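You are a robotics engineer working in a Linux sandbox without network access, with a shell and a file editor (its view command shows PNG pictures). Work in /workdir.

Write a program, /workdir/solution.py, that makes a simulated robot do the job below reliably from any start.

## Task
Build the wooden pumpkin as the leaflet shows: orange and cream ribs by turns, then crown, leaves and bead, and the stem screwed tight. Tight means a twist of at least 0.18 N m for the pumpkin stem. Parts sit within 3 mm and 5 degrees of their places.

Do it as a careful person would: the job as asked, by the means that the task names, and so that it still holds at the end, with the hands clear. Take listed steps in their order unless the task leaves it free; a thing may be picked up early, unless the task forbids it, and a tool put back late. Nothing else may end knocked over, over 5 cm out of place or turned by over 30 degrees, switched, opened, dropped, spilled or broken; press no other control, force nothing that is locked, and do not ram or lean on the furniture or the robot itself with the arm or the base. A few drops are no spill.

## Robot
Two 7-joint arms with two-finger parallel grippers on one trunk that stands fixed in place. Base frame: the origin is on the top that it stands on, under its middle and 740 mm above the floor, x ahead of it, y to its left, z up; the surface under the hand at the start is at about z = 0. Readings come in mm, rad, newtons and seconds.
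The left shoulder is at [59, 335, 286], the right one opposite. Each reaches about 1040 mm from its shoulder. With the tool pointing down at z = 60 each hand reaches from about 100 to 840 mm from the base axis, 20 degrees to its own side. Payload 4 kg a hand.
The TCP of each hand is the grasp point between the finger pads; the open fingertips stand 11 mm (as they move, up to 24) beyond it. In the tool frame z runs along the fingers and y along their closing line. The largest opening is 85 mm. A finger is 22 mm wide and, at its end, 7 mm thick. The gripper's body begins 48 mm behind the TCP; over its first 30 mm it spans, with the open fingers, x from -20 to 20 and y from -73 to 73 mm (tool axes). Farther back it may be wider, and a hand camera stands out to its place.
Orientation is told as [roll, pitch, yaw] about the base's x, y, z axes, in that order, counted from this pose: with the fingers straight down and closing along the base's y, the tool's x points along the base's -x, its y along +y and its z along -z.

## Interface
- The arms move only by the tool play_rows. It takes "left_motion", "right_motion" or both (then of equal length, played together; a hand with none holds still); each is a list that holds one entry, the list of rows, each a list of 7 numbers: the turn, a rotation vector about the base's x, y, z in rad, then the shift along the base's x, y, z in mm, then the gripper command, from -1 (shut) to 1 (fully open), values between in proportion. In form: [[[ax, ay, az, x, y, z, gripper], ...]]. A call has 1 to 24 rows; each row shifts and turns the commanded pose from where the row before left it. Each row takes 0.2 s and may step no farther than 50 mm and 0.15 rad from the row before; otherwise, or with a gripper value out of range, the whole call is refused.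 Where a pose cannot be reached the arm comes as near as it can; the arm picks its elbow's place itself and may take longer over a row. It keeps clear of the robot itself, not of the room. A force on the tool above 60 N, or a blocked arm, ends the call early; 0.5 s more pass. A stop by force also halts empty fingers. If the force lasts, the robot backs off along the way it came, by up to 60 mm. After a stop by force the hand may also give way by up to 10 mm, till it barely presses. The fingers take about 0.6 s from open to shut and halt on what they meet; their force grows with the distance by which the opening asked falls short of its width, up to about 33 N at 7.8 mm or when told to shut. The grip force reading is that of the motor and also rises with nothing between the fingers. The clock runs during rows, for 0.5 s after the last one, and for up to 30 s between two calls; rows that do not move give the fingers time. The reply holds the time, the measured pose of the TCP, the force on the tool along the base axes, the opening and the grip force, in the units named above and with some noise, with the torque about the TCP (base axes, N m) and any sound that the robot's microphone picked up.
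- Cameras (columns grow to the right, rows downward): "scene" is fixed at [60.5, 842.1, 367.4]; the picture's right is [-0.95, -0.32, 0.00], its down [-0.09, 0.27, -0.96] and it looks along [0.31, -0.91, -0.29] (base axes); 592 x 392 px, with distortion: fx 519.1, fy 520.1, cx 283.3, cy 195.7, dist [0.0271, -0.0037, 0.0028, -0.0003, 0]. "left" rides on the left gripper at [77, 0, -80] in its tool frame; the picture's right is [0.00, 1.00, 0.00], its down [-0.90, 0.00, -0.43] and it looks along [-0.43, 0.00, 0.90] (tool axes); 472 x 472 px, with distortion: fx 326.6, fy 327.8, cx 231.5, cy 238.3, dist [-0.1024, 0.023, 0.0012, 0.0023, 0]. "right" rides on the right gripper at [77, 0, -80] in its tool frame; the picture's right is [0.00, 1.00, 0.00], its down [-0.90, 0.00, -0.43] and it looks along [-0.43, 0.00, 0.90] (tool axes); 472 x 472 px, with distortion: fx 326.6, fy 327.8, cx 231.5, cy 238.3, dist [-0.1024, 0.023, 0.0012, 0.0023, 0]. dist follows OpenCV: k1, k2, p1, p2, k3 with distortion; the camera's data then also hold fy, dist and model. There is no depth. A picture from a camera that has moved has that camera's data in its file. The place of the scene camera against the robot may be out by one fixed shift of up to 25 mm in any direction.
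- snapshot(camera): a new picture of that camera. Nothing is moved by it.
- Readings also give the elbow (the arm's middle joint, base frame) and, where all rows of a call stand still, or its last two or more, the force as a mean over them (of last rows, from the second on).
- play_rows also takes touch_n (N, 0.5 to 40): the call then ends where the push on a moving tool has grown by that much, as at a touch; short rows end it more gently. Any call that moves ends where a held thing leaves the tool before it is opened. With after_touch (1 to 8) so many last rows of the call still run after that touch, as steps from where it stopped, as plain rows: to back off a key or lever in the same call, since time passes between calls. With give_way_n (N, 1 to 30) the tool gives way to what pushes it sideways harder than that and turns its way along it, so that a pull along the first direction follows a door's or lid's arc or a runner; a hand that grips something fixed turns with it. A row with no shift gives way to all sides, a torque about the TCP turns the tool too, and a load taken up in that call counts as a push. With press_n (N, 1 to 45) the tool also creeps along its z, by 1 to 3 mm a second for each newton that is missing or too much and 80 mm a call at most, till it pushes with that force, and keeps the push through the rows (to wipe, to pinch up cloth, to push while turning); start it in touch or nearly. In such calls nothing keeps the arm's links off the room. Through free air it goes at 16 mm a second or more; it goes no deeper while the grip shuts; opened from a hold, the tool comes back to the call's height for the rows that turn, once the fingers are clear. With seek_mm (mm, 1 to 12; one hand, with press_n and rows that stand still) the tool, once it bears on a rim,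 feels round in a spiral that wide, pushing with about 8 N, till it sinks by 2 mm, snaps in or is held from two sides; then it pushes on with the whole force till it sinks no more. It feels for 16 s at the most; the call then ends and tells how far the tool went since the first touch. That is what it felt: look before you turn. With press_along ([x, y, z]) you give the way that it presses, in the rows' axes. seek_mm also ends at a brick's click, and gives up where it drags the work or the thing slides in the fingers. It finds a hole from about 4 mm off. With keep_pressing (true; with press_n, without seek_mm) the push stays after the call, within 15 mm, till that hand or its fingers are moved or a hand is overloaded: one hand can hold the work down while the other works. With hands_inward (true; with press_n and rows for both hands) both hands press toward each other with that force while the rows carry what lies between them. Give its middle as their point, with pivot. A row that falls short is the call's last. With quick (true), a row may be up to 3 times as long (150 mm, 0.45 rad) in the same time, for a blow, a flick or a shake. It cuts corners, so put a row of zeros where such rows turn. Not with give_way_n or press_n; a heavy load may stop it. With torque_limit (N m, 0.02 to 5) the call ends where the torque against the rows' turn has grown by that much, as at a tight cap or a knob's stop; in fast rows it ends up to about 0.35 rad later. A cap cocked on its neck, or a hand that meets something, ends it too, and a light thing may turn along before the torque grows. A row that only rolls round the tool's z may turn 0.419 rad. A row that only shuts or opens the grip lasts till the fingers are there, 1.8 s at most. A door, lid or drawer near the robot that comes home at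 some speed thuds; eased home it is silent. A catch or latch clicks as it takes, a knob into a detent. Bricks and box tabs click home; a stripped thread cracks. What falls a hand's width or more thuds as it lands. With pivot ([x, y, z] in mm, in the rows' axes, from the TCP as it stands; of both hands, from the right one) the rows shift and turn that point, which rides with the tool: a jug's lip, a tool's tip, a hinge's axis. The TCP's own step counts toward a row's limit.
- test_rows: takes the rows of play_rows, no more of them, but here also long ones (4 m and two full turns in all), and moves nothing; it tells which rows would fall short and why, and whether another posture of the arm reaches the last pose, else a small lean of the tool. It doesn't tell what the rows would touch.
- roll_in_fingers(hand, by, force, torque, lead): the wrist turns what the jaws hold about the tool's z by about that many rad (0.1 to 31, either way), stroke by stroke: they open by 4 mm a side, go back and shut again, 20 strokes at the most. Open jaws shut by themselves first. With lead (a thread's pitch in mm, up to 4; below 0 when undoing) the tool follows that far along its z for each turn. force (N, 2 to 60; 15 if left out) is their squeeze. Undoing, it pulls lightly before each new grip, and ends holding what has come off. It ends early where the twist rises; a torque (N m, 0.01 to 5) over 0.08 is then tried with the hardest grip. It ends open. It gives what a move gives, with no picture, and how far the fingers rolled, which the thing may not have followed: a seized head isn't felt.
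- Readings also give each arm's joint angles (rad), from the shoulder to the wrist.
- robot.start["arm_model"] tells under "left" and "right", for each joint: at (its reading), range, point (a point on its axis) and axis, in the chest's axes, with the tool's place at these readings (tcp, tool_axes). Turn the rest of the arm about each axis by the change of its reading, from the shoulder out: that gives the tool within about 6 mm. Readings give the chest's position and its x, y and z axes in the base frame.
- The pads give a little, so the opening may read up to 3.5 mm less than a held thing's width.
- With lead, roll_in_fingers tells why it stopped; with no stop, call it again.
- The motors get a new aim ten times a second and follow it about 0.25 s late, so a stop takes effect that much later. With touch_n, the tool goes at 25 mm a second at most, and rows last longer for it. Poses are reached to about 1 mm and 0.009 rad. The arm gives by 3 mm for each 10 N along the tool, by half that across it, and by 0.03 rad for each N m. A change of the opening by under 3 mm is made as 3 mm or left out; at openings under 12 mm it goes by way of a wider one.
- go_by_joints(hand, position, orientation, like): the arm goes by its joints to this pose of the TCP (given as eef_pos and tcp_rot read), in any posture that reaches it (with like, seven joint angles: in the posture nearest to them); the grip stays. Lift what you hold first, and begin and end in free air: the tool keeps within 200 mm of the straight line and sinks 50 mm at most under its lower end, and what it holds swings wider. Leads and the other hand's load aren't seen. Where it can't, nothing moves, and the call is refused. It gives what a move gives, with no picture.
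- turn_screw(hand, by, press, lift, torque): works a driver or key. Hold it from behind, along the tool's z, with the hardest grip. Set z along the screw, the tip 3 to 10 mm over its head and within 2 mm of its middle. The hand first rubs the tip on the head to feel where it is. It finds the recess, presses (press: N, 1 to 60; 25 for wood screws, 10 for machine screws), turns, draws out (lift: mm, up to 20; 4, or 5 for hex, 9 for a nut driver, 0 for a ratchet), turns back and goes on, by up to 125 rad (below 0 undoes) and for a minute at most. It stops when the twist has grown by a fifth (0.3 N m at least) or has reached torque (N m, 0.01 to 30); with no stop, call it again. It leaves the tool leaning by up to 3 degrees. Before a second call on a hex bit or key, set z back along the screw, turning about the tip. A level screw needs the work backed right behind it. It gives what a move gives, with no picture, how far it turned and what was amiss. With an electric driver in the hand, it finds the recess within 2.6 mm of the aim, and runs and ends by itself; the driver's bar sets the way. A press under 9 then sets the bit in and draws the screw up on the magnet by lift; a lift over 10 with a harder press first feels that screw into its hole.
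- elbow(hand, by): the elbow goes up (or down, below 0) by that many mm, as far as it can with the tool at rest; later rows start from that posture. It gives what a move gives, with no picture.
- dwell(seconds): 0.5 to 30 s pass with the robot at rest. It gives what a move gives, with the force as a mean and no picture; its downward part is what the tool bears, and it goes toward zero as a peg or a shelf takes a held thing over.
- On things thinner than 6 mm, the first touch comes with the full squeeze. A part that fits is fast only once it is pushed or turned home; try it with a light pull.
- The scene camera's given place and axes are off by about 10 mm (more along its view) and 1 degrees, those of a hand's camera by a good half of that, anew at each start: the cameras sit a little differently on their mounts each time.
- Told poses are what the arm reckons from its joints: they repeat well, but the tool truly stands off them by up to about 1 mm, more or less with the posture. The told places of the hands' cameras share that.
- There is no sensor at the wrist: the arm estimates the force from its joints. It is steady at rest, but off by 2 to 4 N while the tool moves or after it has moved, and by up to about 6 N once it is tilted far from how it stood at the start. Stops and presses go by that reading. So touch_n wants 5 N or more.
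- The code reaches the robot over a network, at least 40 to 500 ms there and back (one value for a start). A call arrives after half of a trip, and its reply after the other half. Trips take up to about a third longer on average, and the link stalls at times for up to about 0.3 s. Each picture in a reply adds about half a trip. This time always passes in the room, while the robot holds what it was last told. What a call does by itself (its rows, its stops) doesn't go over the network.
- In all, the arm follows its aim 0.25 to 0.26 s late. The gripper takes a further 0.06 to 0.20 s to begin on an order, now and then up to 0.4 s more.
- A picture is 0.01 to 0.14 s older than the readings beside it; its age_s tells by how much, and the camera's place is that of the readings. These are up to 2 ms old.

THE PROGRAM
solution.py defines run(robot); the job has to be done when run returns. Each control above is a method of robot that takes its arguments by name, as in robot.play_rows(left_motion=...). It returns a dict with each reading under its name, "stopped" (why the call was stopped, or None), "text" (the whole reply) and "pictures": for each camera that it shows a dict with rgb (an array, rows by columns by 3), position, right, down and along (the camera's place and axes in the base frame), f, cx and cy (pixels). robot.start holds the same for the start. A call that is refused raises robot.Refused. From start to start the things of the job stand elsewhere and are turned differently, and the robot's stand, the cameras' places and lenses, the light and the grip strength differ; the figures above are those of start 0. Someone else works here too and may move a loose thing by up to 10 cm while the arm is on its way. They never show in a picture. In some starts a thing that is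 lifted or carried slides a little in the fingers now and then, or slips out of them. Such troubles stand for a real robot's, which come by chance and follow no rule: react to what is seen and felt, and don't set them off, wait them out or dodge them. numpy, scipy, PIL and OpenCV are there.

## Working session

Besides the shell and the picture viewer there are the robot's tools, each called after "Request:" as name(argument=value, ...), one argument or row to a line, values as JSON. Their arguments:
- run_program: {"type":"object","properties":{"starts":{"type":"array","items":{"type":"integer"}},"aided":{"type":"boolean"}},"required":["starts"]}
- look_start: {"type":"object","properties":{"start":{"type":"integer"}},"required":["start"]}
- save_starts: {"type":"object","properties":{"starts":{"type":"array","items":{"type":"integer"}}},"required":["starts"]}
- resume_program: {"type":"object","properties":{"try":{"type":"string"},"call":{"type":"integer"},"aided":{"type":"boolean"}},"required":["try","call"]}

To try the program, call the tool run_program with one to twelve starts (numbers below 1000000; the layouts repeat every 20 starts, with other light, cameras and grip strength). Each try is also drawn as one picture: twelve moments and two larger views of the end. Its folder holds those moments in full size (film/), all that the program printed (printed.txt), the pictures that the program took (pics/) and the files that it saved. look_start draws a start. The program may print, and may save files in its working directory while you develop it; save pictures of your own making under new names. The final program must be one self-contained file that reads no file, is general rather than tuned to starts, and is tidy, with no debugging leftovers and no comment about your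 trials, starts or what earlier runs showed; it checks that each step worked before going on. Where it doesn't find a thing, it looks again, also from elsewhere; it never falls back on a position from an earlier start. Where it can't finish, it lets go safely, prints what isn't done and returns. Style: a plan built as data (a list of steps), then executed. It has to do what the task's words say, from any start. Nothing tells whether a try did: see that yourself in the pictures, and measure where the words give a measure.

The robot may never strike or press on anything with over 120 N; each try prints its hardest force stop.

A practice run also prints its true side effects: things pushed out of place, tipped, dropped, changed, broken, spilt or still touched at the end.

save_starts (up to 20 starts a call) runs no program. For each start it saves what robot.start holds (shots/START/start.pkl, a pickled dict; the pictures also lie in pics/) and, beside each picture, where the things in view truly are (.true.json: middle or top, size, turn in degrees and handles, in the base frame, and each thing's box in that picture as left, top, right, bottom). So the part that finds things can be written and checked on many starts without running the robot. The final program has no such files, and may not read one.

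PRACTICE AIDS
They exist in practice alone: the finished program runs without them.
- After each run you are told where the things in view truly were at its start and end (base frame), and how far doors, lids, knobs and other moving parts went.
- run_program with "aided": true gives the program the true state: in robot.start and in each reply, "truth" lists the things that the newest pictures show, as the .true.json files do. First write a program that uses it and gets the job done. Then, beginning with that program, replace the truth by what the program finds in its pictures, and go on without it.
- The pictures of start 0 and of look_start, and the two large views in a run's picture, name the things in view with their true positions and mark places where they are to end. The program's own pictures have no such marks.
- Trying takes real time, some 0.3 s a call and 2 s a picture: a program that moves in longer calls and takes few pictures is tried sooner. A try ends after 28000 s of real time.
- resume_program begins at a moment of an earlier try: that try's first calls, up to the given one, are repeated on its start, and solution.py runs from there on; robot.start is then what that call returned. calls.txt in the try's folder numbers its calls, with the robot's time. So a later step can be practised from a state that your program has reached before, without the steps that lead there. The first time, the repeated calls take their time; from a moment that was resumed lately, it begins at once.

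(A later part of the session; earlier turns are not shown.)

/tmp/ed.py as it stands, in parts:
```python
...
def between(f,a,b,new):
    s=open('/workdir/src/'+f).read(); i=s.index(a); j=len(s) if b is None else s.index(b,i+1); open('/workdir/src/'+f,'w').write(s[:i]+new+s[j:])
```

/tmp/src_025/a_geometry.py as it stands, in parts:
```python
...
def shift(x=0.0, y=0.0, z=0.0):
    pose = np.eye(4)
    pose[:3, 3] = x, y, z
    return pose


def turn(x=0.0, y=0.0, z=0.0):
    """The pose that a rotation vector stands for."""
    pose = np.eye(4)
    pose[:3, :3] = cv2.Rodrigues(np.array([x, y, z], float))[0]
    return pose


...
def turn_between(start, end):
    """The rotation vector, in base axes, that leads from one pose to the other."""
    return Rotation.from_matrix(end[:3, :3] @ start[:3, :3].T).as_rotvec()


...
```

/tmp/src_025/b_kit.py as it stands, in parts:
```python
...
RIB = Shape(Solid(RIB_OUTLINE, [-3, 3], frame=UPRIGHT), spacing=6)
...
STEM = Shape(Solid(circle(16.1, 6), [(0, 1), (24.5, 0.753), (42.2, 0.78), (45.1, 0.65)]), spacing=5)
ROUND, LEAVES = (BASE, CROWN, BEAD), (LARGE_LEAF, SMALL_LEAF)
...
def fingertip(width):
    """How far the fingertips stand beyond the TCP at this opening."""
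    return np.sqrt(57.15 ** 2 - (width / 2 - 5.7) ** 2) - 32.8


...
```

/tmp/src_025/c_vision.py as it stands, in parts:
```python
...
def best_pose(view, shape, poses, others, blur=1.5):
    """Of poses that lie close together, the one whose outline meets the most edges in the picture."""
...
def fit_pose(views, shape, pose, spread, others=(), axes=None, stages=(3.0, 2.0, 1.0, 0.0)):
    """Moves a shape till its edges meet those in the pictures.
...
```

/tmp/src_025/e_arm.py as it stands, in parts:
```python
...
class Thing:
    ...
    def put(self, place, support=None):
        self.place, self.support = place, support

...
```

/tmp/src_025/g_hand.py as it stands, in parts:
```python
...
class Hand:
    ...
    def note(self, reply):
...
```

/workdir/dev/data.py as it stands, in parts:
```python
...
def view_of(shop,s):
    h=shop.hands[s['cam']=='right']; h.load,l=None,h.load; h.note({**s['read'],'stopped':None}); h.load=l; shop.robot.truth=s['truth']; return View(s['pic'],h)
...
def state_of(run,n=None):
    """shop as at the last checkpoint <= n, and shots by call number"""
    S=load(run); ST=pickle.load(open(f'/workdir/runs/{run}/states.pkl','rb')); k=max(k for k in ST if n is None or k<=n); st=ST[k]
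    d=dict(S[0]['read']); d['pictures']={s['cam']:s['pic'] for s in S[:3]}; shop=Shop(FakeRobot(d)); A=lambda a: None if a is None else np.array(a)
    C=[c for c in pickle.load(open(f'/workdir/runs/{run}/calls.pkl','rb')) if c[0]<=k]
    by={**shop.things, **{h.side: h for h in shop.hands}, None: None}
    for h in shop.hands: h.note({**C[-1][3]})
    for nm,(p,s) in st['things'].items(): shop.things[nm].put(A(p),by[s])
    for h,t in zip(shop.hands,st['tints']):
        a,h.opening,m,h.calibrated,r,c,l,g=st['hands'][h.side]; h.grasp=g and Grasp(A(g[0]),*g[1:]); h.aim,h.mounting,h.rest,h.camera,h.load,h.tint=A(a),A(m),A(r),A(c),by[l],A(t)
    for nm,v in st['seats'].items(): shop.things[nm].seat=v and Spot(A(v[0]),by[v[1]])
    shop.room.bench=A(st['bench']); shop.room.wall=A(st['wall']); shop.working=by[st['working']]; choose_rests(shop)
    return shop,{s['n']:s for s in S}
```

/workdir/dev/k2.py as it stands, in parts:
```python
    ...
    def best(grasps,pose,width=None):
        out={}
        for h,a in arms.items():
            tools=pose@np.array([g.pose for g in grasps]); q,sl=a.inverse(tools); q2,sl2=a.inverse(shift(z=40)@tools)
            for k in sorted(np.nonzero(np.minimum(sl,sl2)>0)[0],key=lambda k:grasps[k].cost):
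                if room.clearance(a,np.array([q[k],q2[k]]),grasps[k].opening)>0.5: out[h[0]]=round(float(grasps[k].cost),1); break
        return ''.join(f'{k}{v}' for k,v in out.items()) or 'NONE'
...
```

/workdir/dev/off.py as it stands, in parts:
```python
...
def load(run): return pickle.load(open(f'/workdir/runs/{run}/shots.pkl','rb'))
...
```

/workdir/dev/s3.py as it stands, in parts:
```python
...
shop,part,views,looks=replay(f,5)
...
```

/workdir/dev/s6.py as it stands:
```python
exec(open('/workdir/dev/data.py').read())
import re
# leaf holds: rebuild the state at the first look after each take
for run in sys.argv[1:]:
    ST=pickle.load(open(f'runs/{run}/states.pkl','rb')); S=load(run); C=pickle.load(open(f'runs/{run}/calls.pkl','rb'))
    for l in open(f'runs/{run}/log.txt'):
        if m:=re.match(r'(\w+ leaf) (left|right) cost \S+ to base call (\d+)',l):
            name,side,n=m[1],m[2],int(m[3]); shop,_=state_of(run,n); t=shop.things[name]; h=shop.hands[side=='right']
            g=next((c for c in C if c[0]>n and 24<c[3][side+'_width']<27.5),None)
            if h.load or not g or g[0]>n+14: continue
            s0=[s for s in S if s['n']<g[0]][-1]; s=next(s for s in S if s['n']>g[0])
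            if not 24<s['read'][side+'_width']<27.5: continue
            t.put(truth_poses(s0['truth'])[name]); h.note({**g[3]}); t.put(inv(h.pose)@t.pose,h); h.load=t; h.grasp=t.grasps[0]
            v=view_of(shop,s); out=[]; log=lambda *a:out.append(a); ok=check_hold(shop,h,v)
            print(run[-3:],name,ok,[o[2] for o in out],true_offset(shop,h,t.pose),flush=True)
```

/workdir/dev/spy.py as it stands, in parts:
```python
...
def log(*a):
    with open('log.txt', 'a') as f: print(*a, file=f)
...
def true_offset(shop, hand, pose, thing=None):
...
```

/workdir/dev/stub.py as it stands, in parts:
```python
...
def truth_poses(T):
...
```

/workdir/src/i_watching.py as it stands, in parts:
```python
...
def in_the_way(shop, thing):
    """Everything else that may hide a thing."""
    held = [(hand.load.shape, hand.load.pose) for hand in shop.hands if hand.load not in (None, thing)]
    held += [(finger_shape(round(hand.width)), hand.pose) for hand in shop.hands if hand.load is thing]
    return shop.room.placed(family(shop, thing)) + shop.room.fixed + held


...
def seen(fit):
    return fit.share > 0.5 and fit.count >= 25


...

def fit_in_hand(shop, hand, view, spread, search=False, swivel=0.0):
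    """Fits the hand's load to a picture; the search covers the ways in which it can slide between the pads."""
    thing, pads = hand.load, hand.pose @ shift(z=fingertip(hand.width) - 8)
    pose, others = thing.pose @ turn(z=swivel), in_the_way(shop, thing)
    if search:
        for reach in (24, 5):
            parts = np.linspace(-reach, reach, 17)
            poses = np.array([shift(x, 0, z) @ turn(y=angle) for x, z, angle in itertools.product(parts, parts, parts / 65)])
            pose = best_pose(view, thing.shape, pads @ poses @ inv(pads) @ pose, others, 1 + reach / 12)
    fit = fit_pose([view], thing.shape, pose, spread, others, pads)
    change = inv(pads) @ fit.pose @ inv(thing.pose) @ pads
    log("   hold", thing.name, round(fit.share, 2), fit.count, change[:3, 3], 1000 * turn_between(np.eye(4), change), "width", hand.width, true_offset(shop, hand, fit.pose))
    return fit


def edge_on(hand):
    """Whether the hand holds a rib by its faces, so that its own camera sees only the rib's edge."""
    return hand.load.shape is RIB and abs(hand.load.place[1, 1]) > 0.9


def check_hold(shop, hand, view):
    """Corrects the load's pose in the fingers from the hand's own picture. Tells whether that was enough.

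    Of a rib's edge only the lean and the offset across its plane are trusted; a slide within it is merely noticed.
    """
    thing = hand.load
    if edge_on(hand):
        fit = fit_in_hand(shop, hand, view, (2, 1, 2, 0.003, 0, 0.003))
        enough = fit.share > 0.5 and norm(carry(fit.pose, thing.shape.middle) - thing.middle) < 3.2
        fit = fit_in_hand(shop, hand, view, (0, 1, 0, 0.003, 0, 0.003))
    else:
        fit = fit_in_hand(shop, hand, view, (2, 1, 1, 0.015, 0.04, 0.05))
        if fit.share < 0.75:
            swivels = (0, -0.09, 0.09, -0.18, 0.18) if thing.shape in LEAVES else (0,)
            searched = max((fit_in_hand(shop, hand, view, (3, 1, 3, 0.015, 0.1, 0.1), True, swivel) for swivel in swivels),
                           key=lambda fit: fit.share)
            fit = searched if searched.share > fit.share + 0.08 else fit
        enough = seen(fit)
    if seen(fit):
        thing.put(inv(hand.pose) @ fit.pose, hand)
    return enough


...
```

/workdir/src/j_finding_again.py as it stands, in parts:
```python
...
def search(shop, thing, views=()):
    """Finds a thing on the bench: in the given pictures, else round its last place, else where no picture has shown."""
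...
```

```bash
cd /workdir && export OMP_NUM_THREADS=1 && cat > dev/s7.py <<'EOF'
exec(open('/workdir/dev/data.py').read())
import re
# leaf holds: list all candidates of the search with their true errors
for run in sys.argv[1:]:
    ST=pickle.load(open(f'runs/{run}/states.pkl','rb')); S=load(run); C=pickle.load(open(f'runs/{run}/calls.pkl','rb'))
    for l in open(f'runs/{run}/log.txt'):
        if m:=re.match(r'(\w+ leaf) (left|right) cost \S+ to base call (\d+)',l):
            name,side,n=m[1],m[2],int(m[3]); shop,_=state_of(run,n); t=shop.things[name]; h=shop.hands[side=='right']
            g=next((c for c in C if c[0]>n and 24<c[3][side+'_width']<27.5),None)
            if h.load or not g or g[0]>n+14: continue
            s0=[s for s in S if s['n']<g[0]][-1]; s=next(s for s in S if s['n']>g[0])
            if not 24<s['read'][side+'_width']<27.5: continue
            t.put(truth_poses(s0['truth'])[name]); h.note({**g[3]}); t.put(inv(h.pose)@t.pose,h); h.load=t; h.grasp=t.grasps[0]
            v=view_of(shop,s); log=lambda *a:None
            f0=fit_in_hand(shop,h,v,(2,1,1,0.015,0.04,0.05))
            print(run[-3:],name,'call',s['n'],'first',round(f0.share,2),f0.count,true_offset(shop,h,f0.pose),'prior',true_offset(shop,h,t.pose),flush=True)
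            if f0.share<0.75:
                pads=h.pose@shift(z=fingertip(h.width)-8); others=in_the_way(shop,t)
                for sw in (0,-.1,.1,-.2,.2):
                    pose=t.pose@turn(z=sw)
                    for reach in (8,3):
                        parts=np.linspace(-reach,reach,13)
                        poses=np.array([shift(x,0,z)@turn(y=a) for x,z,a in itertools.product(parts,parts/2,parts/40)])
                        pose=best_pose(v,t.shape,pads@poses@inv(pads)@pose,others,1+reach/12)
                    f=fit_pose([v],t.shape,pose,(3,1,2,0.015,0.1,0.1),others,pads)
                    print('     ',sw,round(f.share,2),f.count,true_offset(shop,h,f.pose),flush=True)
EOF
timeout 500 python dev/s7.py 025_start188 025_start184 022_start151 022_start160 023_start177 023_start170 023_start171; grep -n "def true_offset" -A22 dev/spy.py
```

```text
188 large leaf call 693 first 0.14 10 TRUE [5.83 5.86 1.18] tilt 4 (mine 3.7) yaw 113.0 (mine 125.8) prior TRUE [5.87 5.87 0.73] tilt 4 (mine 3.8) yaw 113.0 (mine 125.4)
      0 0.47 35 TRUE [1.46 6.41 0.28] tilt 4 (mine 2.4) yaw 113.0 (mine 127.7)
      -0.1 0.61 55 TRUE [-8.09  3.47 15.75] tilt 4 (mine 10.3) yaw 113.0 (mine 120.2)
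      0.1 0.38 27 TRUE [ 5.08  7.79 -6.15] tilt 4 (mine 12.6) yaw 113.0 (mine 131.3)
      -0.2 0.85 66 TRUE [-0.17 -0.13  0.8 ] tilt 4 (mine 2.8) yaw 113.0 (mine 113.4)
      0.2 0.38 29 TRUE [-0.38 10.82  5.3 ] tilt 4 (mine 1.3) yaw 113.0 (mine 137.3)
184 large leaf call 872 first 0.23 17 TRUE [ 7.79 -2.72  2.64] tilt 0 (mine 1.2) yaw 46.0 (mine 37.7) prior TRUE [ 9.44 -1.7   1.76] tilt 0 (mine 0.2) yaw 46.0 (mine 42.0)
      0 0.86 67 TRUE [ 0.28 -0.44  0.65] tilt 0 (mine 1.4) yaw 46.0 (mine 45.7)
      -0.1 0.35 29 TRUE [ 5.75 -3.13  1.53] tilt 0 (mine 14.5) yaw 46.0 (mine 39.2)
      0.1 0.86 67 TRUE [ 0.29 -0.43  0.56] tilt 0 (mine 1.1) yaw 46.0 (mine 45.7)
      -0.2 0.28 23 TRUE [ 6.78 -6.38  2.75] tilt 0 (mine 17.7) yaw 46.0 (mine 32.0)
      0.2 0.38 29 TRUE [1.56 3.35 1.18] tilt 0 (mine 4.4) yaw 46.0 (mine 53.7)
184 small leaf call 924 first 0.98 62 TRUE [0.77 0.4  0.38] tilt 0 (mine 0.7) yaw 174.0 (mine 173.8) prior TRUE [-0.04  1.    0.65] tilt 0 (mine 0.3) yaw 174.0 (mine 172.3)
151 large leaf call 574 first 0.41 34 TRUE [1.17 2.76 0.63] tilt 1 (mine 0.7) yaw 14.0 (mine 20.3) prior TRUE [3.79 3.37 0.33] tilt 1 (mine 0.2) yaw 14.0 (mine 23.8)
      0 0.39 34 TRUE [0.7  3.86 3.64] tilt 1 (mine 4.7) yaw 14.0 (mine 22.8)
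      -0.1 0.95 80 TRUE [ 0.3   0.01 -0.24] tilt 1 (mine 2.9) yaw 14.0 (mine 14.0)
      0.1 0.44 39 TRUE [-0.61  7.31  5.23] tilt 1 (mine 2.9) yaw 14.0 (mine 30.6)
      -0.2 0.77 69 TRUE [-2.66 -1.4   5.86] tilt 1 (mine 2.7) yaw 14.0 (mine 11.8)
      0.2 0.38 33 TRUE [ 4.47 11.13  0.12] tilt 1 (mine 1.0) yaw 14.0 (mine 39.0)
151 small leaf call 601 first 0.66 39 TRUE [ 0.39 -2.98  0.35] tilt 0 (mine 0.6) yaw 142.0 (mine 150.9) prior TRUE [ 0.61 -3.88  0.42] tilt 0 (mine 0.2) yaw 142.0 (mine 153.8)
      0 0.71 46 TRUE [-2.23 -1.97  1.35] tilt 0 (mine 4.3) yaw 142.0 (mine 147.4)
      -0.1 0.97 57 TRUE [-0.07 -0.11  0.59] tilt 0 (mine 1.0) yaw 142.0 (mine 141.9)
      0.1 0.61 38 TRUE [-3.52 -7.13  1.98] tilt 0 (mine 3.7) yaw 142.0 (mine 165.2)
      -0.2 0.95 56 TRUE [ 0.11 -0.11  0.39] tilt 0 (mine 0.5) yaw 142.0 (mine 142.0)
      0.2 0.62 36 TRUE [-4.8  -8.78  2.62] tilt 0 (mine 4.2) yaw 142.0 (mine 171.0)
160 large leaf call 391 first 0.26 16 TRUE [-8.6   6.12  2.15] tilt 1 (mine 0.9) yaw -173.0 (mine 178.7) prior TRUE [-10.28   6.68   1.9 ] tilt 1 (mine 0.6) yaw -173.0 (mine 176.3)
      0 0.34 21 TRUE [-5.51  6.91  8.29] tilt 1 (mine 13.7) yaw -173.0 (mine 175.7)
      -0.1 0.36 19 TRUE [-1.33  6.26  8.39] tilt 1 (mine 7.5) yaw -173.0 (mine 173.5)
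      0.1 0.37 22 TRUE [-6.49  3.7   5.8 ] tilt 1 (mine 9.0) yaw -173.0 (mine -176.8)
      -0.2 0.31 20 TRUE [-6.73  9.76 -1.93] tilt 1 (mine 3.5) yaw -173.0 (mine 169.2)
      0.2 0.52 32 TRUE [-4.9   0.96  2.31] tilt 1 (mine 4.9) yaw -173.0 (mine -172.5)
160 small leaf call 429 first 0.7 73 TRUE [-0.77  1.12  1.05] tilt 0 (mine 1.9) yaw -50.0 (mine -51.1) prior TRUE [0.62 0.16 0.6 ] tilt 0 (mine 0.3) yaw -50.0 (mine -51.9)
      0 0.68 71 TRUE [-0.92  1.25 -0.3 ] tilt 0 (mine 4.9) yaw -50.0 (mine -50.7)
      -0.1 0.84 84 TRUE [0.36 1.09 0.73] tilt 0 (mine 1.4) yaw -50.0 (mine -50.5)
      0.1 0.73 75 TRUE [0.21 1.1  0.61] tilt 0 (mine 0.1) yaw -50.0 (mine -50.4)
      -0.2 0.45 45 TRUE [ 1.02 -3.11  1.33] tilt 0 (mine 2.5) yaw -50.0 (mine -63.3)
      0.2 0.44 46 TRUE [-0.69  3.34  5.38] tilt 0 (mine 5.9) yaw -50.0 (mine -43.7)
177 large leaf call 421 first 0.83 70 TRUE [ 0.07 -0.56  0.35] tilt 0 (mine 0.4) yaw -98.0 (mine -97.9) prior TRUE [ 0.02  0.78 -0.25] tilt 0 (mine 0.3) yaw -98.0 (mine -98.4)
177 small leaf call 457 first 0.49 35 TRUE [2.53 5.34 0.6 ] tilt 2 (mine 2.6) yaw 19.0 (mine 36.8) prior TRUE [ 0.62  5.49 -0.63] tilt 2 (mine 0.5) yaw 19.0 (mine 32.1)
      0 0.49 38 TRUE [-1.99  4.47  6.33] tilt 2 (mine 8.8) yaw 19.0 (mine 33.8)
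      -0.1 0.49 38 TRUE [-1.41  2.43  5.3 ] tilt 2 (mine 8.5) yaw 19.0 (mine 27.4)
      0.1 0.51 39 TRUE [-0.3   7.63  5.74] tilt 2 (mine 8.4) yaw 19.0 (mine 44.0)
      -0.2 0.68 52 TRUE [-3.32  0.72  6.59] tilt 2 (mine 7.5) yaw 19.0 (mine 21.8)
      0.2 0.49 38 TRUE [1.73 8.1  3.45] tilt 2 (mine 5.7) yaw 19.0 (mine 45.8)
170 large leaf call 430 first 0.91 78 TRUE [0.89 0.23 0.55] tilt 0 (mine 0.6) yaw -159.0 (mine -159.0) prior TRUE [ 0.11  0.36 -0.29] tilt 0 (mine 0.2) yaw -159.0 (mine -159.3)
170 small leaf call 469 first 0.71 40 TRUE [-1.65 -0.78  2.97] tilt 0 (mine 2.7) yaw -30.0 (mine -28.7) prior TRUE [0.4  0.43 0.08] tilt 0 (mine 0.2) yaw -30.0 (mine -28.2)
      0 0.64 35 TRUE [-2.06 -0.83  3.46] tilt 0 (mine 2.9) yaw -30.0 (mine -28.4)
      -0.1 0.78 43 TRUE [-4.19 -1.04  5.63] tilt 0 (mine 2.4) yaw -30.0 (mine -28.7)
      0.1 0.79 42 TRUE [-4.28 -0.88  5.48] tilt 0 (mine 2.6) yaw -30.0 (mine -28.2)
      -0.2 0.66 25 TRUE [-5.42  1.72 11.53] tilt 0 (mine 14.3) yaw -30.0 (mine -36.8)
      0.2 0.63 37 TRUE [-4.17 -0.61  5.18] tilt 0 (mine 5.7) yaw -30.0 (mine -27.3)
171 large leaf call 517 first 0.85 69 TRUE [ 0.7   0.36 -0.1 ] tilt 0 (mine 1.0) yaw 87.0 (mine 87.5) prior TRUE [ 1.25  1.28 -0.35] tilt 0 (mine 0.3) yaw 87.0 (mine 90.8)
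171 small leaf call 544 first 0.98 59 TRUE [ 1.13 -0.87 -0.28] tilt 1 (mine 0.3) yaw -147.0 (mine -146.9) prior TRUE [ 0.6  -1.06 -0.24] tilt 1 (mine 0.2) yaw -147.0 (mine -138.6)
58:def true_offset(shop, hand, pose, thing=None):
59-    thing = thing or hand.load
60-    if thing.shape is RACK: pose, thing = pose @ RACK_SEATS[2], shop.room.on(thing)[0] if shop.room.on(thing) else thing
61-    middle = carry(pose, thing.shape.middle)
62-    tr = min([t for t in shop.robot.truth or [] if t['name'] == TRUE_NAMES.get(thing.name, thing.name.rstrip(' 12345'))], key=lambda t: norm(t['centre'] - middle), default=None)
63-    if tr is None: return 'TRUE ?'
64-    R = np.eye(3) if hand is None else hand.pose[:3, :3].T
65-    return f"TRUE {R @ (tr['centre'] - middle)} tilt {tr['tilt']} (mine {np.degrees(np.arccos(min(1, pose[2, 2]))):.1f}) yaw {tr['yaw']} (mine {np.degrees(yaw_of(pose)):.1f})"
66-
```

```bash
cd /workdir && export OMP_NUM_THREADS=1 && python - <<'EOF'
s=open('dev/s7.py').read()
a=s.index("                for sw in")
s=s[:a]+'''                for zs in ((0,),(-2,0,2)):
                    poses=np.array([pads@shift(x,y,z)@inv(pads)@t.pose@turn(z=a) for x,y,z,a in itertools.product(np.linspace(-12,12,25),(-1.5,0,1.5),zs,np.linspace(-.26,.26,27))])
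                    pose=best_pose(v,t.shape,poses,others,1.5)
                    f=fit_pose([v],t.shape,pose,(2,1,0.6,0.015,0.04,0.05),others,pads)
                    print('     ',zs,round(f.share,2),f.count,true_offset(shop,h,f.pose),flush=True)
'''
s=s.replace("if f0.share<0.75:","if True:").replace("(2,1,1,0.015,0.04,0.05))","(2,1,0.6,0.015,0.04,0.05))")
open('dev/s8.py','w').write(s)
EOF
timeout 500 python dev/s8.py 025_start188 025_start184 025_start199 022_start151 022_start160 023_start177 023_start170 023_start171 | sed 's/prior.*//'
```

```text
188 large leaf call 693 first 0.12 9 TRUE [5.96 5.84 0.94] tilt 4 (mine 4.0) yaw 113.0 (mine 125.7) 
      (0,) 0.85 66 TRUE [-0.19 -0.13  0.75] tilt 4 (mine 3.0) yaw 113.0 (mine 113.4)
      (-2, 0, 2) 0.85 66 TRUE [-0.19 -0.13  0.75] tilt 4 (mine 3.0) yaw 113.0 (mine 113.4)
184 large leaf call 872 first 0.22 16 TRUE [ 8.72 -2.63  2.01] tilt 0 (mine 0.5) yaw 46.0 (mine 39.2) 
      (0,) 0.82 68 TRUE [ 0.09 -0.43  0.55] tilt 0 (mine 0.4) yaw 46.0 (mine 45.7)
      (-2, 0, 2) 0.86 67 TRUE [ 0.26 -0.43  0.52] tilt 0 (mine 0.9) yaw 46.0 (mine 45.7)
184 small leaf call 924 first 0.98 62 TRUE [0.7  0.41 0.47] tilt 0 (mine 0.7) yaw 174.0 (mine 173.8) 
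      (0,) 0.98 62 TRUE [0.75 0.4  0.4 ] tilt 0 (mine 0.6) yaw 174.0 (mine 173.8)
      (-2, 0, 2) 0.98 62 TRUE [ 2.02  0.28 -1.14] tilt 0 (mine 0.3) yaw 174.0 (mine 173.9)
199 large leaf call 715 first 0.84 70 TRUE [-0.1   0.41  0.4 ] tilt 0 (mine 0.4) yaw -134.0 (mine -134.2) 
      (0,) 0.86 71 TRUE [-0.08  0.43  0.36] tilt 0 (mine 0.4) yaw -134.0 (mine -134.2)
      (-2, 0, 2) 0.86 71 TRUE [-0.08  0.43  0.36] tilt 0 (mine 0.4) yaw -134.0 (mine -134.2)
199 small leaf call 785 first 0.78 69 TRUE [-0.77 -0.04  0.24] tilt 0 (mine 0.9) yaw -1.0 (mine -1.6) 
      (0,) 0.78 69 TRUE [-0.78 -0.04  0.25] tilt 0 (mine 1.0) yaw -1.0 (mine -1.5)
      (-2, 0, 2) 0.78 69 TRUE [-0.78 -0.04  0.25] tilt 0 (mine 1.0) yaw -1.0 (mine -1.5)
151 large leaf call 574 first 0.39 33 TRUE [0.82 2.77 0.72] tilt 1 (mine 0.1) yaw 14.0 (mine 20.3) 
      (0,) 0.93 77 TRUE [ 0.28  0.   -0.2 ] tilt 1 (mine 2.4) yaw 14.0 (mine 14.0)
      (-2, 0, 2) 0.93 77 TRUE [ 0.28  0.   -0.2 ] tilt 1 (mine 2.4) yaw 14.0 (mine 14.0)
151 small leaf call 601 first 0.66 39 TRUE [ 0.32 -2.98  0.44] tilt 0 (mine 0.6) yaw 142.0 (mine 150.9) 
      (0,) 0.95 56 TRUE [ 0.13 -0.12  0.36] tilt 0 (mine 0.6) yaw 142.0 (mine 142.0)
      (-2, 0, 2) 0.97 56 TRUE [ 1.57 -0.14 -1.31] tilt 0 (mine 0.3) yaw 142.0 (mine 142.0)
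160 large leaf call 391 first 0.27 17 TRUE [-8.23  6.59  1.65] tilt 1 (mine 1.3) yaw -173.0 (mine 177.4) 
      (0,) 0.8 45 TRUE [-0.05 -0.15  1.56] tilt 1 (mine 0.8) yaw -173.0 (mine -173.3)
      (-2, 0, 2) 0.8 45 TRUE [-0.05 -0.15  1.56] tilt 1 (mine 0.8) yaw -173.0 (mine -173.3)
160 small leaf call 429 first 0.7 73 TRUE [-0.04  1.11  0.65] tilt 0 (mine 0.9) yaw -50.0 (mine -50.6) 
      (0,) 0.7 73 TRUE [-0.87  1.19 -0.16] tilt 0 (mine 4.3) yaw -50.0 (mine -50.8)
      (-2, 0, 2) 0.65 68 TRUE [-1.13  1.25  0.38] tilt 0 (mine 4.0) yaw -50.0 (mine -50.7)
177 large leaf call 421 first 0.83 70 TRUE [ 0.08 -0.56  0.33] tilt 0 (mine 0.4) yaw -98.0 (mine -97.9) 
      (0,) 0.82 68 TRUE [ 0.08 -0.57  0.34] tilt 0 (mine 0.3) yaw -98.0 (mine -97.8)
      (-2, 0, 2) 0.82 68 TRUE [ 0.08 -0.57  0.34] tilt 0 (mine 0.3) yaw -98.0 (mine -97.8)
177 small leaf call 457 first 0.42 31 TRUE [ 3.48  4.62 -0.39] tilt 2 (mine 2.5) yaw 19.0 (mine 34.7) 
      (0,) 0.85 62 TRUE [ 1.26 -0.47  0.35] tilt 2 (mine 0.2) yaw 19.0 (mine 18.7)
      (-2, 0, 2) 0.88 64 TRUE [ 1.05 -0.42  0.95] tilt 2 (mine 1.6) yaw 19.0 (mine 18.9)
170 large leaf call 430 first 0.91 78 TRUE [0.91 0.23 0.52] tilt 0 (mine 0.6) yaw -159.0 (mine -159.0) 
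      (0,) 0.91 78 TRUE [0.92 0.23 0.51] tilt 0 (mine 0.6) yaw -159.0 (mine -159.0)
      (-2, 0, 2) 0.91 78 TRUE [0.84 0.23 0.64] tilt 0 (mine 0.6) yaw -159.0 (mine -159.0)
170 small leaf call 469 first 0.64 36 TRUE [-1.11 -0.72  2.39] tilt 0 (mine 3.7) yaw -30.0 (mine -28.7) 
      (0,) 0.67 37 TRUE [-0.87 -0.73  2.12] tilt 0 (mine 3.1) yaw -30.0 (mine -29.5)
      (-2, 0, 2) 0.71 40 TRUE [-1.79 -0.82  3.2 ] tilt 0 (mine 1.4) yaw -30.0 (mine -29.0)
171 large leaf call 517 first 0.85 69 TRUE [ 0.7   0.36 -0.1 ] tilt 0 (mine 0.9) yaw 87.0 (mine 87.5) 
      (0,) 0.86 70 TRUE [ 0.69  0.35 -0.09] tilt 0 (mine 1.0) yaw 87.0 (mine 87.5)
      (-2, 0, 2) 0.86 70 TRUE [ 0.69  0.35 -0.09] tilt 0 (mine 1.0) yaw 87.0 (mine 87.5)
171 small leaf call 544 first 0.98 59 TRUE [ 1.16 -0.87 -0.31] tilt 1 (mine 0.3) yaw -147.0 (mine -146.9) 
      (0,) 0.97 58 TRUE [ 1.2  -0.85 -0.36] tilt 1 (mine 0.5) yaw -147.0 (mine -146.9)
      (-2, 0, 2) 0.97 58 TRUE [ 1.2  -0.85 -0.36] tilt 1 (mine 0.5) yaw -147.0 (mine -146.9)
```

```bash
cd /workdir && export OMP_NUM_THREADS=1 && python - <<'EOF'
exec(open('/workdir/dev/ed.py').read())
between('src/i_watching.py','def fit_in_hand(','def edge_on(','''def slid_pose(view, thing, pads, others):
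    """Of the poses to which a part can slide between the pads, the one that suits the picture best."""
    pose = thing.pose
    if thing.shape not in (RIB, STEM):
        grid = itertools.product(range(-12, 13), (-1.5, 0, 1.5), np.linspace(-0.26, 0.26, 27 if thing.shape in LEAVES else 1))
        poses = np.array([pads @ shift(x, y) @ inv(pads) @ pose @ turn(z=swivel) for x, y, swivel in grid])
        return best_pose(view, thing.shape, poses, others)
    for reach in (24, 5):
        parts = np.linspace(-reach, reach, 17)
        slides = np.array([shift(x, 0, z) @ turn(y=angle) for x, z, angle in itertools.product(parts, parts, parts / 65)])
        pose = best_pose(view, thing.shape, pads @ slides @ inv(pads) @ pose, others, 1 + reach / 12)
    return pose


def fit_in_hand(shop, hand, view, spread, search=False):
    """Fits the hand's load to a picture, from where it was in the fingers or after a search."""
    thing, pads, others = hand.load, hand.pose @ shift(z=fingertip(hand.width) - 8), in_the_way(shop, hand.load)
    pose = slid_pose(view, thing, pads, others) if search else thing.pose
    fit = fit_pose([view], thing.shape, pose, spread, others, pads)
    log("   hold", thing.name, round(fit.share, 2), fit.count, (inv(pads) @ fit.pose @ inv(thing.pose) @ pads)[:3, 3], 1000 * turn_between(np.eye(4), inv(pads) @ fit.pose @ inv(thing.pose) @ pads), "width", hand.width, true_offset(shop, hand, fit.pose))
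    return fit


''')
between('src/i_watching.py','        fit = fit_in_hand(shop, hand, view, (2, 1, 1, 0.015, 0.04, 0.05))','        enough = seen(fit)','''        spread = (2, 1, 1 if thing.shape in (RIB, STEM) else 0.6, 0.015, 0.04, 0.05)
        fit = fit_in_hand(shop, hand, view, spread)
        if fit.share < 0.8:
            searched = fit_in_hand(shop, hand, view, spread, True)
            fit = searched if searched.share > fit.share + 0.08 else fit
''')
EOF
sed -n '/^def check_hold/,/^def look_from_side/p' src/i_watching.py; cat dev/ed.py; cat dev/s4.py; cat dev/mock.py | head -60
```

```text
def check_hold(shop, hand, view):
    """Corrects the load's pose in the fingers from the hand's own picture. Tells whether that was enough.

    Of a rib's edge only the lean and the offset across its plane are trusted; a slide within it is merely noticed.
    """
    thing = hand.load
    if edge_on(hand):
        fit = fit_in_hand(shop, hand, view, (2, 1, 2, 0.003, 0, 0.003))
        enough = fit.share > 0.5 and norm(carry(fit.pose, thing.shape.middle) - thing.middle) < 3.2
        fit = fit_in_hand(shop, hand, view, (0, 1, 0, 0.003, 0, 0.003))
    else:
        fit = fit_in_hand(shop, hand, view, (2, 1, 1, 0.015, 0.04, 0.05))
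        if fit.share < 0.75:
            swivels = (0, -0.09, 0.09, -0.18, 0.18) if thing.shape in LEAVES else (0,)
            searched = max((fit_in_hand(shop, hand, view, (3, 1, 3, 0.015, 0.1, 0.1), True, swivel) for swivel in swivels),
                           key=lambda fit: fit.share)
            fit = searched if searched.share > fit.share + 0.08 else fit
        enough = seen(fit)
    if seen(fit):
        thing.put(inv(hand.pose) @ fit.pose, hand)
    return enough


def look_from_side(shop, hand):
def sub(f,a,b,n=1):
    s=open('/workdir/src/'+f).read(); assert s.count(a)>=1,(f,a); open('/workdir/src/'+f,'w').write(s.replace(a,b) if n==0 else s.replace(a,b,n))
def between(f,a,b,new):
    s=open('/workdir/src/'+f).read(); i=s.index(a); j=len(s) if b is None else s.index(b,i+1); open('/workdir/src/'+f,'w').write(s[:i]+new+s[j:])
exec(open('/workdir/dev/falls.py').read())
log=lambda *a:None
F=pickle.load(open('/workdir/dev/fallen.pkl','rb')); ims=[]
for key,pose in F.items():
    if str(key[2]) not in sys.argv[1:]: continue
    shop,S=state_of(key[0],key[2]); part=shop.things[key[1]]; part.put(pose); part.seat=None
    for h in shop.hands: h.width=85; h.pose=h.aim=h.arm.forward(h.rest[None])[0][0]
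    t=time.time(); m=next_move(shop,part,[Spot(p,shop.base) for p in free_slots(shop,part)])
    print(key,m and (round(m.cost,1),m.grasp.width,bool(m.goal.taker)),round(time.time()-t,1))
    im=np.zeros((450,450,3),np.uint8); px=lambda p:np.int32((np.array(p)[...,:2]-part.middle[:2])*[1.1,-1.1]+225)
    for s,p in shop.room.placed()+shop.room.fixed:
        for q in carry(p,s.edges.point):
            if q[2]<200: cv2.circle(im,tuple(px(q).tolist()),0,(0,140,255) if p is part.pose else (60+int(q[2]),)*3,-1)
    for rep in range(4):
        t=time.time()
        try: h,d=choose_drag(shop,part)
        except NoWay as e: print('  ',e); break
        T=pose@d.grasp.pose; tip=carry(T,(0,0,fingertip(d.grasp.width))); print('  ',h.side,d.kind,round(d.cost,1),d.way,tip,T[:3,2],round(time.time()-t,1),'s',flush=True)
        cv2.arrowedLine(im,tuple(px(tip).tolist()),tuple(px(tip+d.way).tolist()),{'push':(0,255,0),'press':(255,0,255),'grasp':(255,255,0)}[d.kind],1)
    ims.append(im)
cv2.imwrite('/tmp/a.png',tile(ims,3))
# kinematic mock: plans the whole job for true layouts (optionally with things moved), no vision, no physics
exec(open('/workdir/dev/data.py').read())
LOG=[]
def log(*a): LOG.append(' '.join(map(str,a)))
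def play(self,poses,**o):
    if len(poses): self.aim=self.pose=poses[-1]; self.force=self.moment=0; self.robot.last['time']+=0.2*len(poses)+0.7
    self.width=self.opening if self.opening else getattr(self,'gw',6)
Hand.press=lambda s,p,*a,**k:s.play(p); Hand.play=play; Hand.twisted=False; Hand.look=lambda s:None; Hand.wait=lambda s,*a:None
measure=lambda *a:None; check_hold=lambda *a:True; true_offset=lambda *a:''; base_turned=lambda *a:True; sits=lambda *a:True
_close=close_on
def close_on(shop,thing,hand,grasp): hand.gw=grasp.width; _close(shop,thing,hand,grasp)
def enter(shop,hand,place,offset): hand.move(shop.base.pose@place@inv(hand.load.place)); return True
find_again=search=lambda *a:None; look_from_side=lambda *a:None
def mock_shop(s):
    d=pickle.load(open(f'/workdir/shots/{s%20}/start.pkl','rb')); FakeRobot.last={'time':0}; shop=Shop(FakeRobot(d)); P=truth_poses(TRUTHS[s%20])
    for n,p in P.items(): shop.things[n].put(p)
    if 'leaflet' not in P: c=P['cream rack']; shop.things['leaflet'].put(c@shift(290,-200)@turn(z=-np.pi/2))
    u=-P['cream rack'][:3,1]; mid=P['cream rack'][:3,3]+P['cream rack'][:3,0]*290.5; v=np.cross((0,0,1),u)
    shop.room.wall=np.append(u,u@mid+475); shop.room.bench=anticlockwise(np.array([mid+a*u+b*v for a,b in ((-365,-700),(480,-700),(480,700),(-365,700))])[:,:2])
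    choose_rests(shop)
    for h in shop.hands: h.aim=h.pose=h.arm.forward(h.rest[None])[0][0]
    return shop
def brief():
    L=[l.split(' call')[0] if ' cost ' in l else '<'+l[:70]+'>' for l in LOG if ' cost ' in l or l.startswith(('MISHAP','NOTE'))]
    return ' '.join(l.replace('orange rib ','o').replace('cream rib ','c').replace(' left cost ','L').replace(' right cost ','R').replace(' to base','').replace(' to ','>').replace(' leaf','') for l in L)
def mock_run(shop,steps=None):
    try:
        for action,part,details in steps or PLAN: persist(shop,partial(action,shop,shop.things[part],*details),tries=3)
        return 'ok'
    except Failed as e: return 'FAILED '+str(e)
if __name__=='__main__':
  for s in map(int,sys.argv[1:]):
    LOG.clear(); shop=mock_shop(s); t0=time.time(); res=mock_run(shop)
    print(s,res,round(time.time()-t0),'s sim',round(shop.robot.last['time']),'|',brief(),flush=True)Traceback (most recent call last):
  File "<stdin>", line 2, in <module>
  File "<string>", line 4, in between
FileNotFoundError: [Errno 2] No such file or directory: '/workdir/src/src/i_watching.py'
```

```bash
cd /workdir && export OMP_NUM_THREADS=1 && python - <<'EOF'
exec(open('/workdir/dev/ed.py').read())
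between('i_watching.py','def fit_in_hand(','def edge_on(','''def slid_pose(view, thing, pads, others):
    """Of the poses to which a part can slide between the pads, the one that suits the picture best."""
    pose = thing.pose
    if thing.shape not in (RIB, STEM):
        swivels = np.linspace(-0.26, 0.26, 27) if thing.shape in LEAVES else [0]
        poses = np.array([pads @ shift(x, y) @ inv(pads) @ pose @ turn(z=swivel)
                          for x, y, swivel in itertools.product(range(-12, 13), (-1.5, 0, 1.5), swivels)])
        return best_pose(view, thing.shape, poses, others)
    for reach in (24, 5):
        parts = np.linspace(-reach, reach, 17)
        slides = np.array([shift(x, 0, z) @ turn(y=angle) for x, z, angle in itertools.product(parts, parts, parts / 65)])
        pose = best_pose(view, thing.shape, pads @ slides @ inv(pads) @ pose, others, 1 + reach / 12)
    return pose


def fit_in_hand(shop, hand, view, spread, search=False):
    """Fits the hand's load to a picture, from where it was in the fingers or after a search."""
    thing, pads, others = hand.load, hand.pose @ shift(z=fingertip(hand.width) - 8), in_the_way(shop, hand.load)
    pose = slid_pose(view, thing, pads, others) if search else thing.pose
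    fit = fit_pose([view], thing.shape, pose, spread, others, pads)
    log("   hold", thing.name, round(fit.share, 2), fit.count, (inv(pads) @ fit.pose @ inv(thing.pose) @ pads)[:3, 3], 1000 * turn_between(np.eye(4), inv(pads) @ fit.pose @ inv(thing.pose) @ pads), "width", hand.width, true_offset(shop, hand, fit.pose))
    return fit


''')
between('i_watching.py','        fit = fit_in_hand(shop, hand, view, (2, 1, 1, 0.015, 0.04, 0.05))','        enough = seen(fit)','''        spread = (2, 1, 1 if thing.shape in (RIB, STEM) else 0.6, 0.015, 0.04, 0.05)
        fit = fit_in_hand(shop, hand, view, spread)
        if fit.share < 0.8:
            searched = fit_in_hand(shop, hand, view, spread, True)
            fit = searched if searched.share > fit.share + 0.08 else fit
''')
EOF
head -20 dev/data.py; cat dev/build.sh
(timeout 400 python dev/s6.py 025_start188 025_start184 022_start151 022_start160 023_start177 023_start170 023_start171 > /tmp/s6.txt 2>&1 &) ; timeout 550 python dev/s4.py 408 491 241 375; cat /tmp/s6.txt
```

```text
exec(open('/workdir/dev/off.py').read())
RUNS=[f'019_start{s}' for s in (101,104,105,106,109,110,111,112,114,116,118,119)]+['014_start0','014_start2','014_start3','014_start8','015_start7','018_start13','009_start15','011_start17']+[f'020_start{s}' for s in (121,124,126,128,129,130,131,133,137,139)]
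TRUTHS=pickle.load(open('/workdir/dev/truths.pkl','rb'))
class FakeRobot:
    Refused=KeyError; n=0; last={'time':0}; truth=[]
    def __init__(s,d): s.start=d
def survey_of(run):
    S=load(run); d=dict(S[0]['read']); d['pictures']={s['cam']:s['pic'] for s in S[:3]}
    shop=Shop(FakeRobot(d))
    P=truth_poses(TRUTHS[int(run.split('start')[1])%20])
    return shop,[view_of(shop,s) for s in S[3:13]],P
def view_of(shop,s):
    h=shop.hands[s['cam']=='right']; h.load,l=None,h.load; h.note({**s['read'],'stopped':None}); h.load=l; shop.robot.truth=s['truth']; return View(s['pic'],h)
_spy=open('/workdir/dev/spy.py').read(); exec(_spy[_spy.index('TRUE_NAMES ='):]); log=print; checkpoint=lambda *a:None
def state_of(run,n=None):
    """shop as at the last checkpoint <= n, and shots by call number"""
    S=load(run); ST=pickle.load(open(f'/workdir/runs/{run}/states.pkl','rb')); k=max(k for k in ST if n is None or k<=n); st=ST[k]
    d=dict(S[0]['read']); d['pictures']={s['cam']:s['pic'] for s in S[:3]}; shop=Shop(FakeRobot(d)); A=lambda a: None if a is None else np.array(a)
    C=[c for c in pickle.load(open(f'/workdir/runs/{run}/calls.pkl','rb')) if c[0]<=k]
    by={**shop.things, **{h.side: h for h in shop.hands}, None: None}
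cd /workdir; cat src/*.py "$@" > solution.py
('025_start184', 'cream rib 1', 408) None 9.2
   right push 12.7 [70.  0.  0.] [237.46 113.74   8.87] [-0.17 -0.43 -0.89] 28.5 s
   left push 11.6 [67.61 18.12  0.  ] [268.82  91.74   8.32] [-0.53 -0.32 -0.78] 17.4 s
   right press 14.1 [60.62 35.    0.  ] [307.84  61.69  23.99] [-0.14 -0.18 -0.97] 28.7 s
   left push 11.6 [60.62 35.    0.  ] [276.86  87.98   7.89] [-0.55 -0.14 -0.82] 20.3 s
('025_start188', 'cream rib 5', 491) None 2.4
   right push 12.1 [ -27.18 -101.42    0.  ] [144.98 269.07  44.21] [ 0.14  0.29 -0.95] 18.3 s
   left push 15.2 [  9.06 -33.81   0.  ] [125.5 271.5  48.3] [ 0.15  0.65 -0.74] 18.7 s
   right push 12.5 [  -0. -105.    0.] [140.67 263.28  43.08] [ 0.2   0.27 -0.94] 16.1 s
   right push 11.5 [ -27.18 -101.42    0.  ] [141.61 262.79  45.85] [ 0.09  0.27 -0.96] 15.0 s
('025_start189', 'orange rib 3', 241) None 1.6
   left push 17.4 [-70.   0.   0.] [296.44 450.54   4.79] [ 0.05 -0.27 -0.96] 17.8 s
   left push 18.5 [35.  0.  0.] [204.24 446.65   5.28] [-0.16 -0.3  -0.94] 16.9 s
   left push 17.0 [-70.   0.   0.] [290.36 450.77   4.81] [ 0.07 -0.27 -0.96] 16.9 s
   left push 17.3 [35.  0.  0.] [204.1  461.39   8.06] [-0.09 -0.18 -0.98] 15.3 s
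('025_start199', 'cream rib 2', 375) None 4.4
   left press 11.7 [-24.75  24.75   0.  ] [615.86  98.51   7.79] [ 0.07  0.18 -0.98] 5.3 s
   left press 12.2 [-24.75  24.75   0.  ] [610.07  97.7    7.32] [-0.04  0.14 -0.99] 4.4 s
   left press 12.4 [-24.75  24.75   0.  ] [617.83  98.62   8.87] [ 0.21  0.19 -0.96] 5.2 s
   left press 12.0 [-24.75  24.75   0.  ] [625.6  105.11   6.88] [-0.13  0.03 -0.99] 4.8 s
188 large leaf True [0.12, 0.85] TRUE [-0.19 -0.13  0.75] tilt 4 (mine 3.0) yaw 113.0 (mine 113.4)
184 large leaf True [0.22, 0.82] TRUE [ 0.09 -0.43  0.55] tilt 0 (mine 0.4) yaw 46.0 (mine 45.7)
184 small leaf True [0.98] TRUE [0.7  0.41 0.47] tilt 0 (mine 0.7) yaw 174.0 (mine 173.8)
151 large leaf True [0.39, 0.93] TRUE [ 0.28  0.   -0.2 ] tilt 1 (mine 2.4) yaw 14.0 (mine 14.0)
151 small leaf True [0.66, 0.95] TRUE [ 0.13 -0.12  0.36] tilt 0 (mine 0.6) yaw 142.0 (mine 142.0)
160 large leaf True [0.27, 0.8] TRUE [-0.05 -0.15  1.56] tilt 1 (mine 0.8) yaw -173.0 (mine -173.3)
160 small leaf True [0.7, 0.7] TRUE [-0.04  1.11  0.65] tilt 0 (mine 0.9) yaw -50.0 (mine -50.6)
177 large leaf True [0.83] TRUE [ 0.08 -0.56  0.33] tilt 0 (mine 0.4) yaw -98.0 (mine -97.9)
177 small leaf True [0.42, 0.85] TRUE [ 1.26 -0.47  0.35] tilt 2 (mine 0.2) yaw 19.0 (mine 18.7)
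170 large leaf True [0.91] TRUE [0.91 0.23 0.52] tilt 0 (mine 0.6) yaw -159.0 (mine -159.0)
170 small leaf True [0.64, 0.67] TRUE [-1.11 -0.72  2.39] tilt 0 (mine 3.7) yaw -30.0 (mine -28.7)
171 large leaf True [0.85] TRUE [ 0.7   0.36 -0.1 ] tilt 0 (mine 0.9) yaw 87.0 (mine 87.5)
171 small leaf True [0.98] TRUE [ 1.16 -0.87 -0.31] tilt 1 (mine 0.3) yaw -147.0 (mine -146.9)
```

```bash
cd /workdir && export OMP_NUM_THREADS=1
(timeout 570 python dev/mock.py 0 1 2 3 4 5 6 7 8 9 > /tmp/m1.txt 2>&1 &) ; timeout 570 python dev/mock.py 10 11 12 13 14 15 16 17 18 19 > /tmp/m2.txt 2>&1; sleep 5; cat /tmp/m1.txt /tmp/m2.txt
```

```text
0 ok 10 s sim 484 | o1L2.21 o2L1.37 o3L1.01 o4L0.55 o5L1.8 c1R0.91 c2R0.22 c3R0.4 c4R0.6 c5R1.43 crownL1.32 largeL2.21 smallR2.01 beadR3.94 stemR2.72>[ 419.44 -411.22   14.57] stemL10.81>[600. 350.   0.] stemL1.02
1 ok 8 s sim 465 | o1L2.17 o2L1.39 o3L0.95 o4L0.93 o5L0.82 c1R0.99 c2R0.36 c3R0.53 c4R1.77 c5L2.43 crownL4.69 largeL0.94 smallR4.64 beadR2.91 stemR4.49>[ 550. -350.    0.] stemR0.69
2 ok 8 s sim 461 | o1L2.12 o2L1.36 o3L0.86 o4L0.39 o5L1.69 c1R1.16 c2R0.66 c3R1.02 c4R1.52 c5R2.19 crownR0.99 largeL1.57 smallR5.45 beadR3.2 stemR4.95>[ 500. -450.    0.] stemR0.97
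3 ok 7 s sim 466 | o1L0.9 o2L0.59 o3L0.5 o4L0.39 o5L0.74 c1R1.0 c2R0.46 c3R0.94 c4R1.77 c5L4.06 crownR1.15 largeL4.81 smallR3.25 beadR1.17 stemR5.68>[ 600. -350.    0.] stemR1.06
4 ok 7 s sim 476 | o1L2.0 o2L1.46 o3L1.11 o4L0.8 o5L0.68 c1R1.08 c2R0.78 c3R1.16 c4R2.0 <NOTE shift base right [42.  0.  0.] call 0> c5R2.12 crownL4.04 largeL1.02 smallL5.63 beadR2.91 stemR5.33>[ 450. -500.    0.] stemR0.51
5 ok 54 s sim 500 | o1L1.38 o2L1.06 o3L1.04 o4L0.92 o5L2.59 c1L0.25 c2L0.32 c3L0.41 c4L1.36 c5L2.07 crownL0.77 largeL1.63 <NOTE drag small right press 10.22 [-35.    60.62   0.  ] call 0> <NOTE drag small right press 7.79 [18.12 67.61  0.  ] call 0> smallR2.25 beadL1.3 stemR5.88>[ 450. -150.    0.] stemL2.69
6 FAILED the right hand has no clear way 46 s sim 253 | o1L0.6 o2L0.76 o3R0.93 o4R0.27 o5R0.29 c1R2.81 c2R2.47 c3R2.21 c4R2.19 c5R2.52 crownR0.79 largeR18.83 <MISHAP NoWay('the right hand has no clear way') call 0>
7 ok 12 s sim 507 | o1L2.28 o2R1.86 o3R0.99 o4R2.68 o5R3.73 c1R1.15 c2R0.94 c3R1.69 c4R2.28 c5R7.48 crownL4.41 largeR2.14 smallR1.66 beadR3.78 stemR6.93>[ 469.44 -261.22   14.57] stemR5.83>[300. 200.   0.] stemR1.83
8 ok 14 s sim 477 | o1L1.32 o2L1.34 o3L1.14 o4L2.61 o5L2.68 c1L0.45 c2L0.48 c3L1.36 c4L1.91 c5R4.17 crownL2.71 largeL1.33 smallL1.58 beadL1.03 stemR4.95>[ 500. -150.    0.] stemR1.9
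9 ok 16 s sim 554 | o1L1.68 o2L1.56 o3L1.86 o4L8.14>hand o4R5.67 <NOTE shift base left [36.37 21.    0.  ] call 0> o5L3.51 c1L0.56 c2L0.62 c3L1.36 c4R4.77 c5L8.21 crownL1.72 largeL1.72 smallR1.92>[ 450. -150.    0.] smallL4.92 beadL1.22 stemL1.47>[ 319.44 -161.22   14.57] stemL4.89>[ 300. -150.    0.] stemL1.36
10 ok 23 s sim 475 | o1L0.57 o2L0.4 o3L0.61 o4L0.96 o5L1.5 c1L0.26 c2L0.28 c3L0.36 c4L0.86 c5L2.91 crownL0.36 largeL3.4 <NOTE drag small right press 7.57 [-52.5   90.93   0.  ] call 0> smallR4.01 beadL1.38 stemL4.89>[ 300. -200.    0.] stemL1.48
11 ok 11 s sim 503 | o1L2.18 o2L1.37 o3L0.95 o4L0.78 o5L2.3 c1R1.0 c2R0.33 c3R0.5 c4R0.83 c5R6.73 crownL2.76 largeL2.02 smallR5.86 beadR1.36 stemR2.95>[ 419.44 -411.22   14.57] stemL14.29>[ 600. -300.    0.] stemR1.75
12 ok 11 s sim 482 | o1L0.83 o2L0.85 o3R1.15 o4R0.58 o5R1.56 c1R0.23 c2R0.42 c3R1.08 c4R1.91 c5L6.77 crownL1.65 largeR4.97 smallR0.81 beadR1.61 stemR8.66>[300. 300.   0.] stemR2.95
13 ok 7 s sim 458 | o1L0.93 o2L0.58 o3L0.43 o4L0.85 o5L1.33 c1L0.29 c2L0.32 c3L0.55 c4L0.95 c5L1.51 crownL0.71 largeL1.99 smallL0.57 beadL0.5 stemR4.29>[ 500. -150.    0.] stemL3.25
14 ok 9 s sim 485 | o1L2.2 o2L1.39 o3L0.91 o4L0.46 o5L1.52 c1R0.98 c2R0.27 c3R0.46 c4R0.69 c5R1.15 crownR1.35 largeL1.84 smallR17.27>[ 600. -300.    0.] smallR1.03 beadR0.68 stemR4.8>[ 550. -350.    0.] stemR0.65
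15 ok 16 s sim 463 | o1R2.09 o2R0.88 o3R0.41 o4R0.35 o5R0.39 c1R0.91 c2R0.67 c3R0.55 c4R0.53 c5R1.56 crownL8.81 largeR2.72 smallR1.32 beadR1.57 stemR10.42>[400. -50.   0.] stemR0.31
16 ok 7 s sim 456 | o1L1.16 o2L1.22 o3L0.96 o4L1.62 o5L1.78 c1L0.43 c2L0.43 c3L1.21 c4L1.26 c5L2.98 crownL1.18 largeL1.22 smallL1.3 beadL0.65 stemR4.27>[ 500. -150.    0.] stemR1.45
17 ok 33 s sim 523 | o1L0.6 o2L0.42 o3L0.53 o4L0.84 o5L2.53 c1L0.23 c2L0.24 c3L0.35 c4L0.84 c5L1.42 crownL0.54 largeL2.95 smallR8.19 <NOTE drag bead right press 6.94 [-52.5   90.93   0.  ] call 0> beadR1.86 stemL2.73>[ 150.   -172.45   14.57] stemR11.34>[300. 500.   0.] stemL1.9
18 ok 55 s sim 530 | o1L0.57 o2L0.4 o3L0.63 o4L0.85 o5L1.79 c1L0.25 c2L0.27 c3L0.36 c4L0.93 c5L2.0 crownL0.68 largeL8.11 smallL4.59 <NOTE drag bead right press 6.78 [ 49.5 -49.5   0. ] call 0> <NOTE drag bead left press 6.52 [  9.06 -33.81   0.  ] call 0> beadL3.33 stemL1.77>[ 150.   -172.45   14.57] stemR11.34>[300. 500.   0.] stemL1.87
19 ok 68 s sim 596 | o1L0.66 o2L0.72 o3L0.93 o4L1.23 o5R1.36 c1R3.08 c2R2.71 c3R2.49 c4R2.83 c5R3.19 crownL2.65 <NOTE drag large left press 6.51 [-74.25 -74.25   0.  ] call 0> largeL2.73 smallR12.36 beadR6.3 <NOTE drag stem left push 9.35 [-9.06 33.81  0.  ] call 0> <NOTE drag stem left push 9.02 [-18.12  67.61   0.  ] call 0> <NOTE drag stem left push 8.51 [-9.06 33.81  0.  ] call 0> <NOTE drag stem left push 6.47 [ 0. 70.  0.] call 0> stemL7.11>[300.   -27.55  14.57] stemL5.39>[ 350. -200.    0.] stemR1.99
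```

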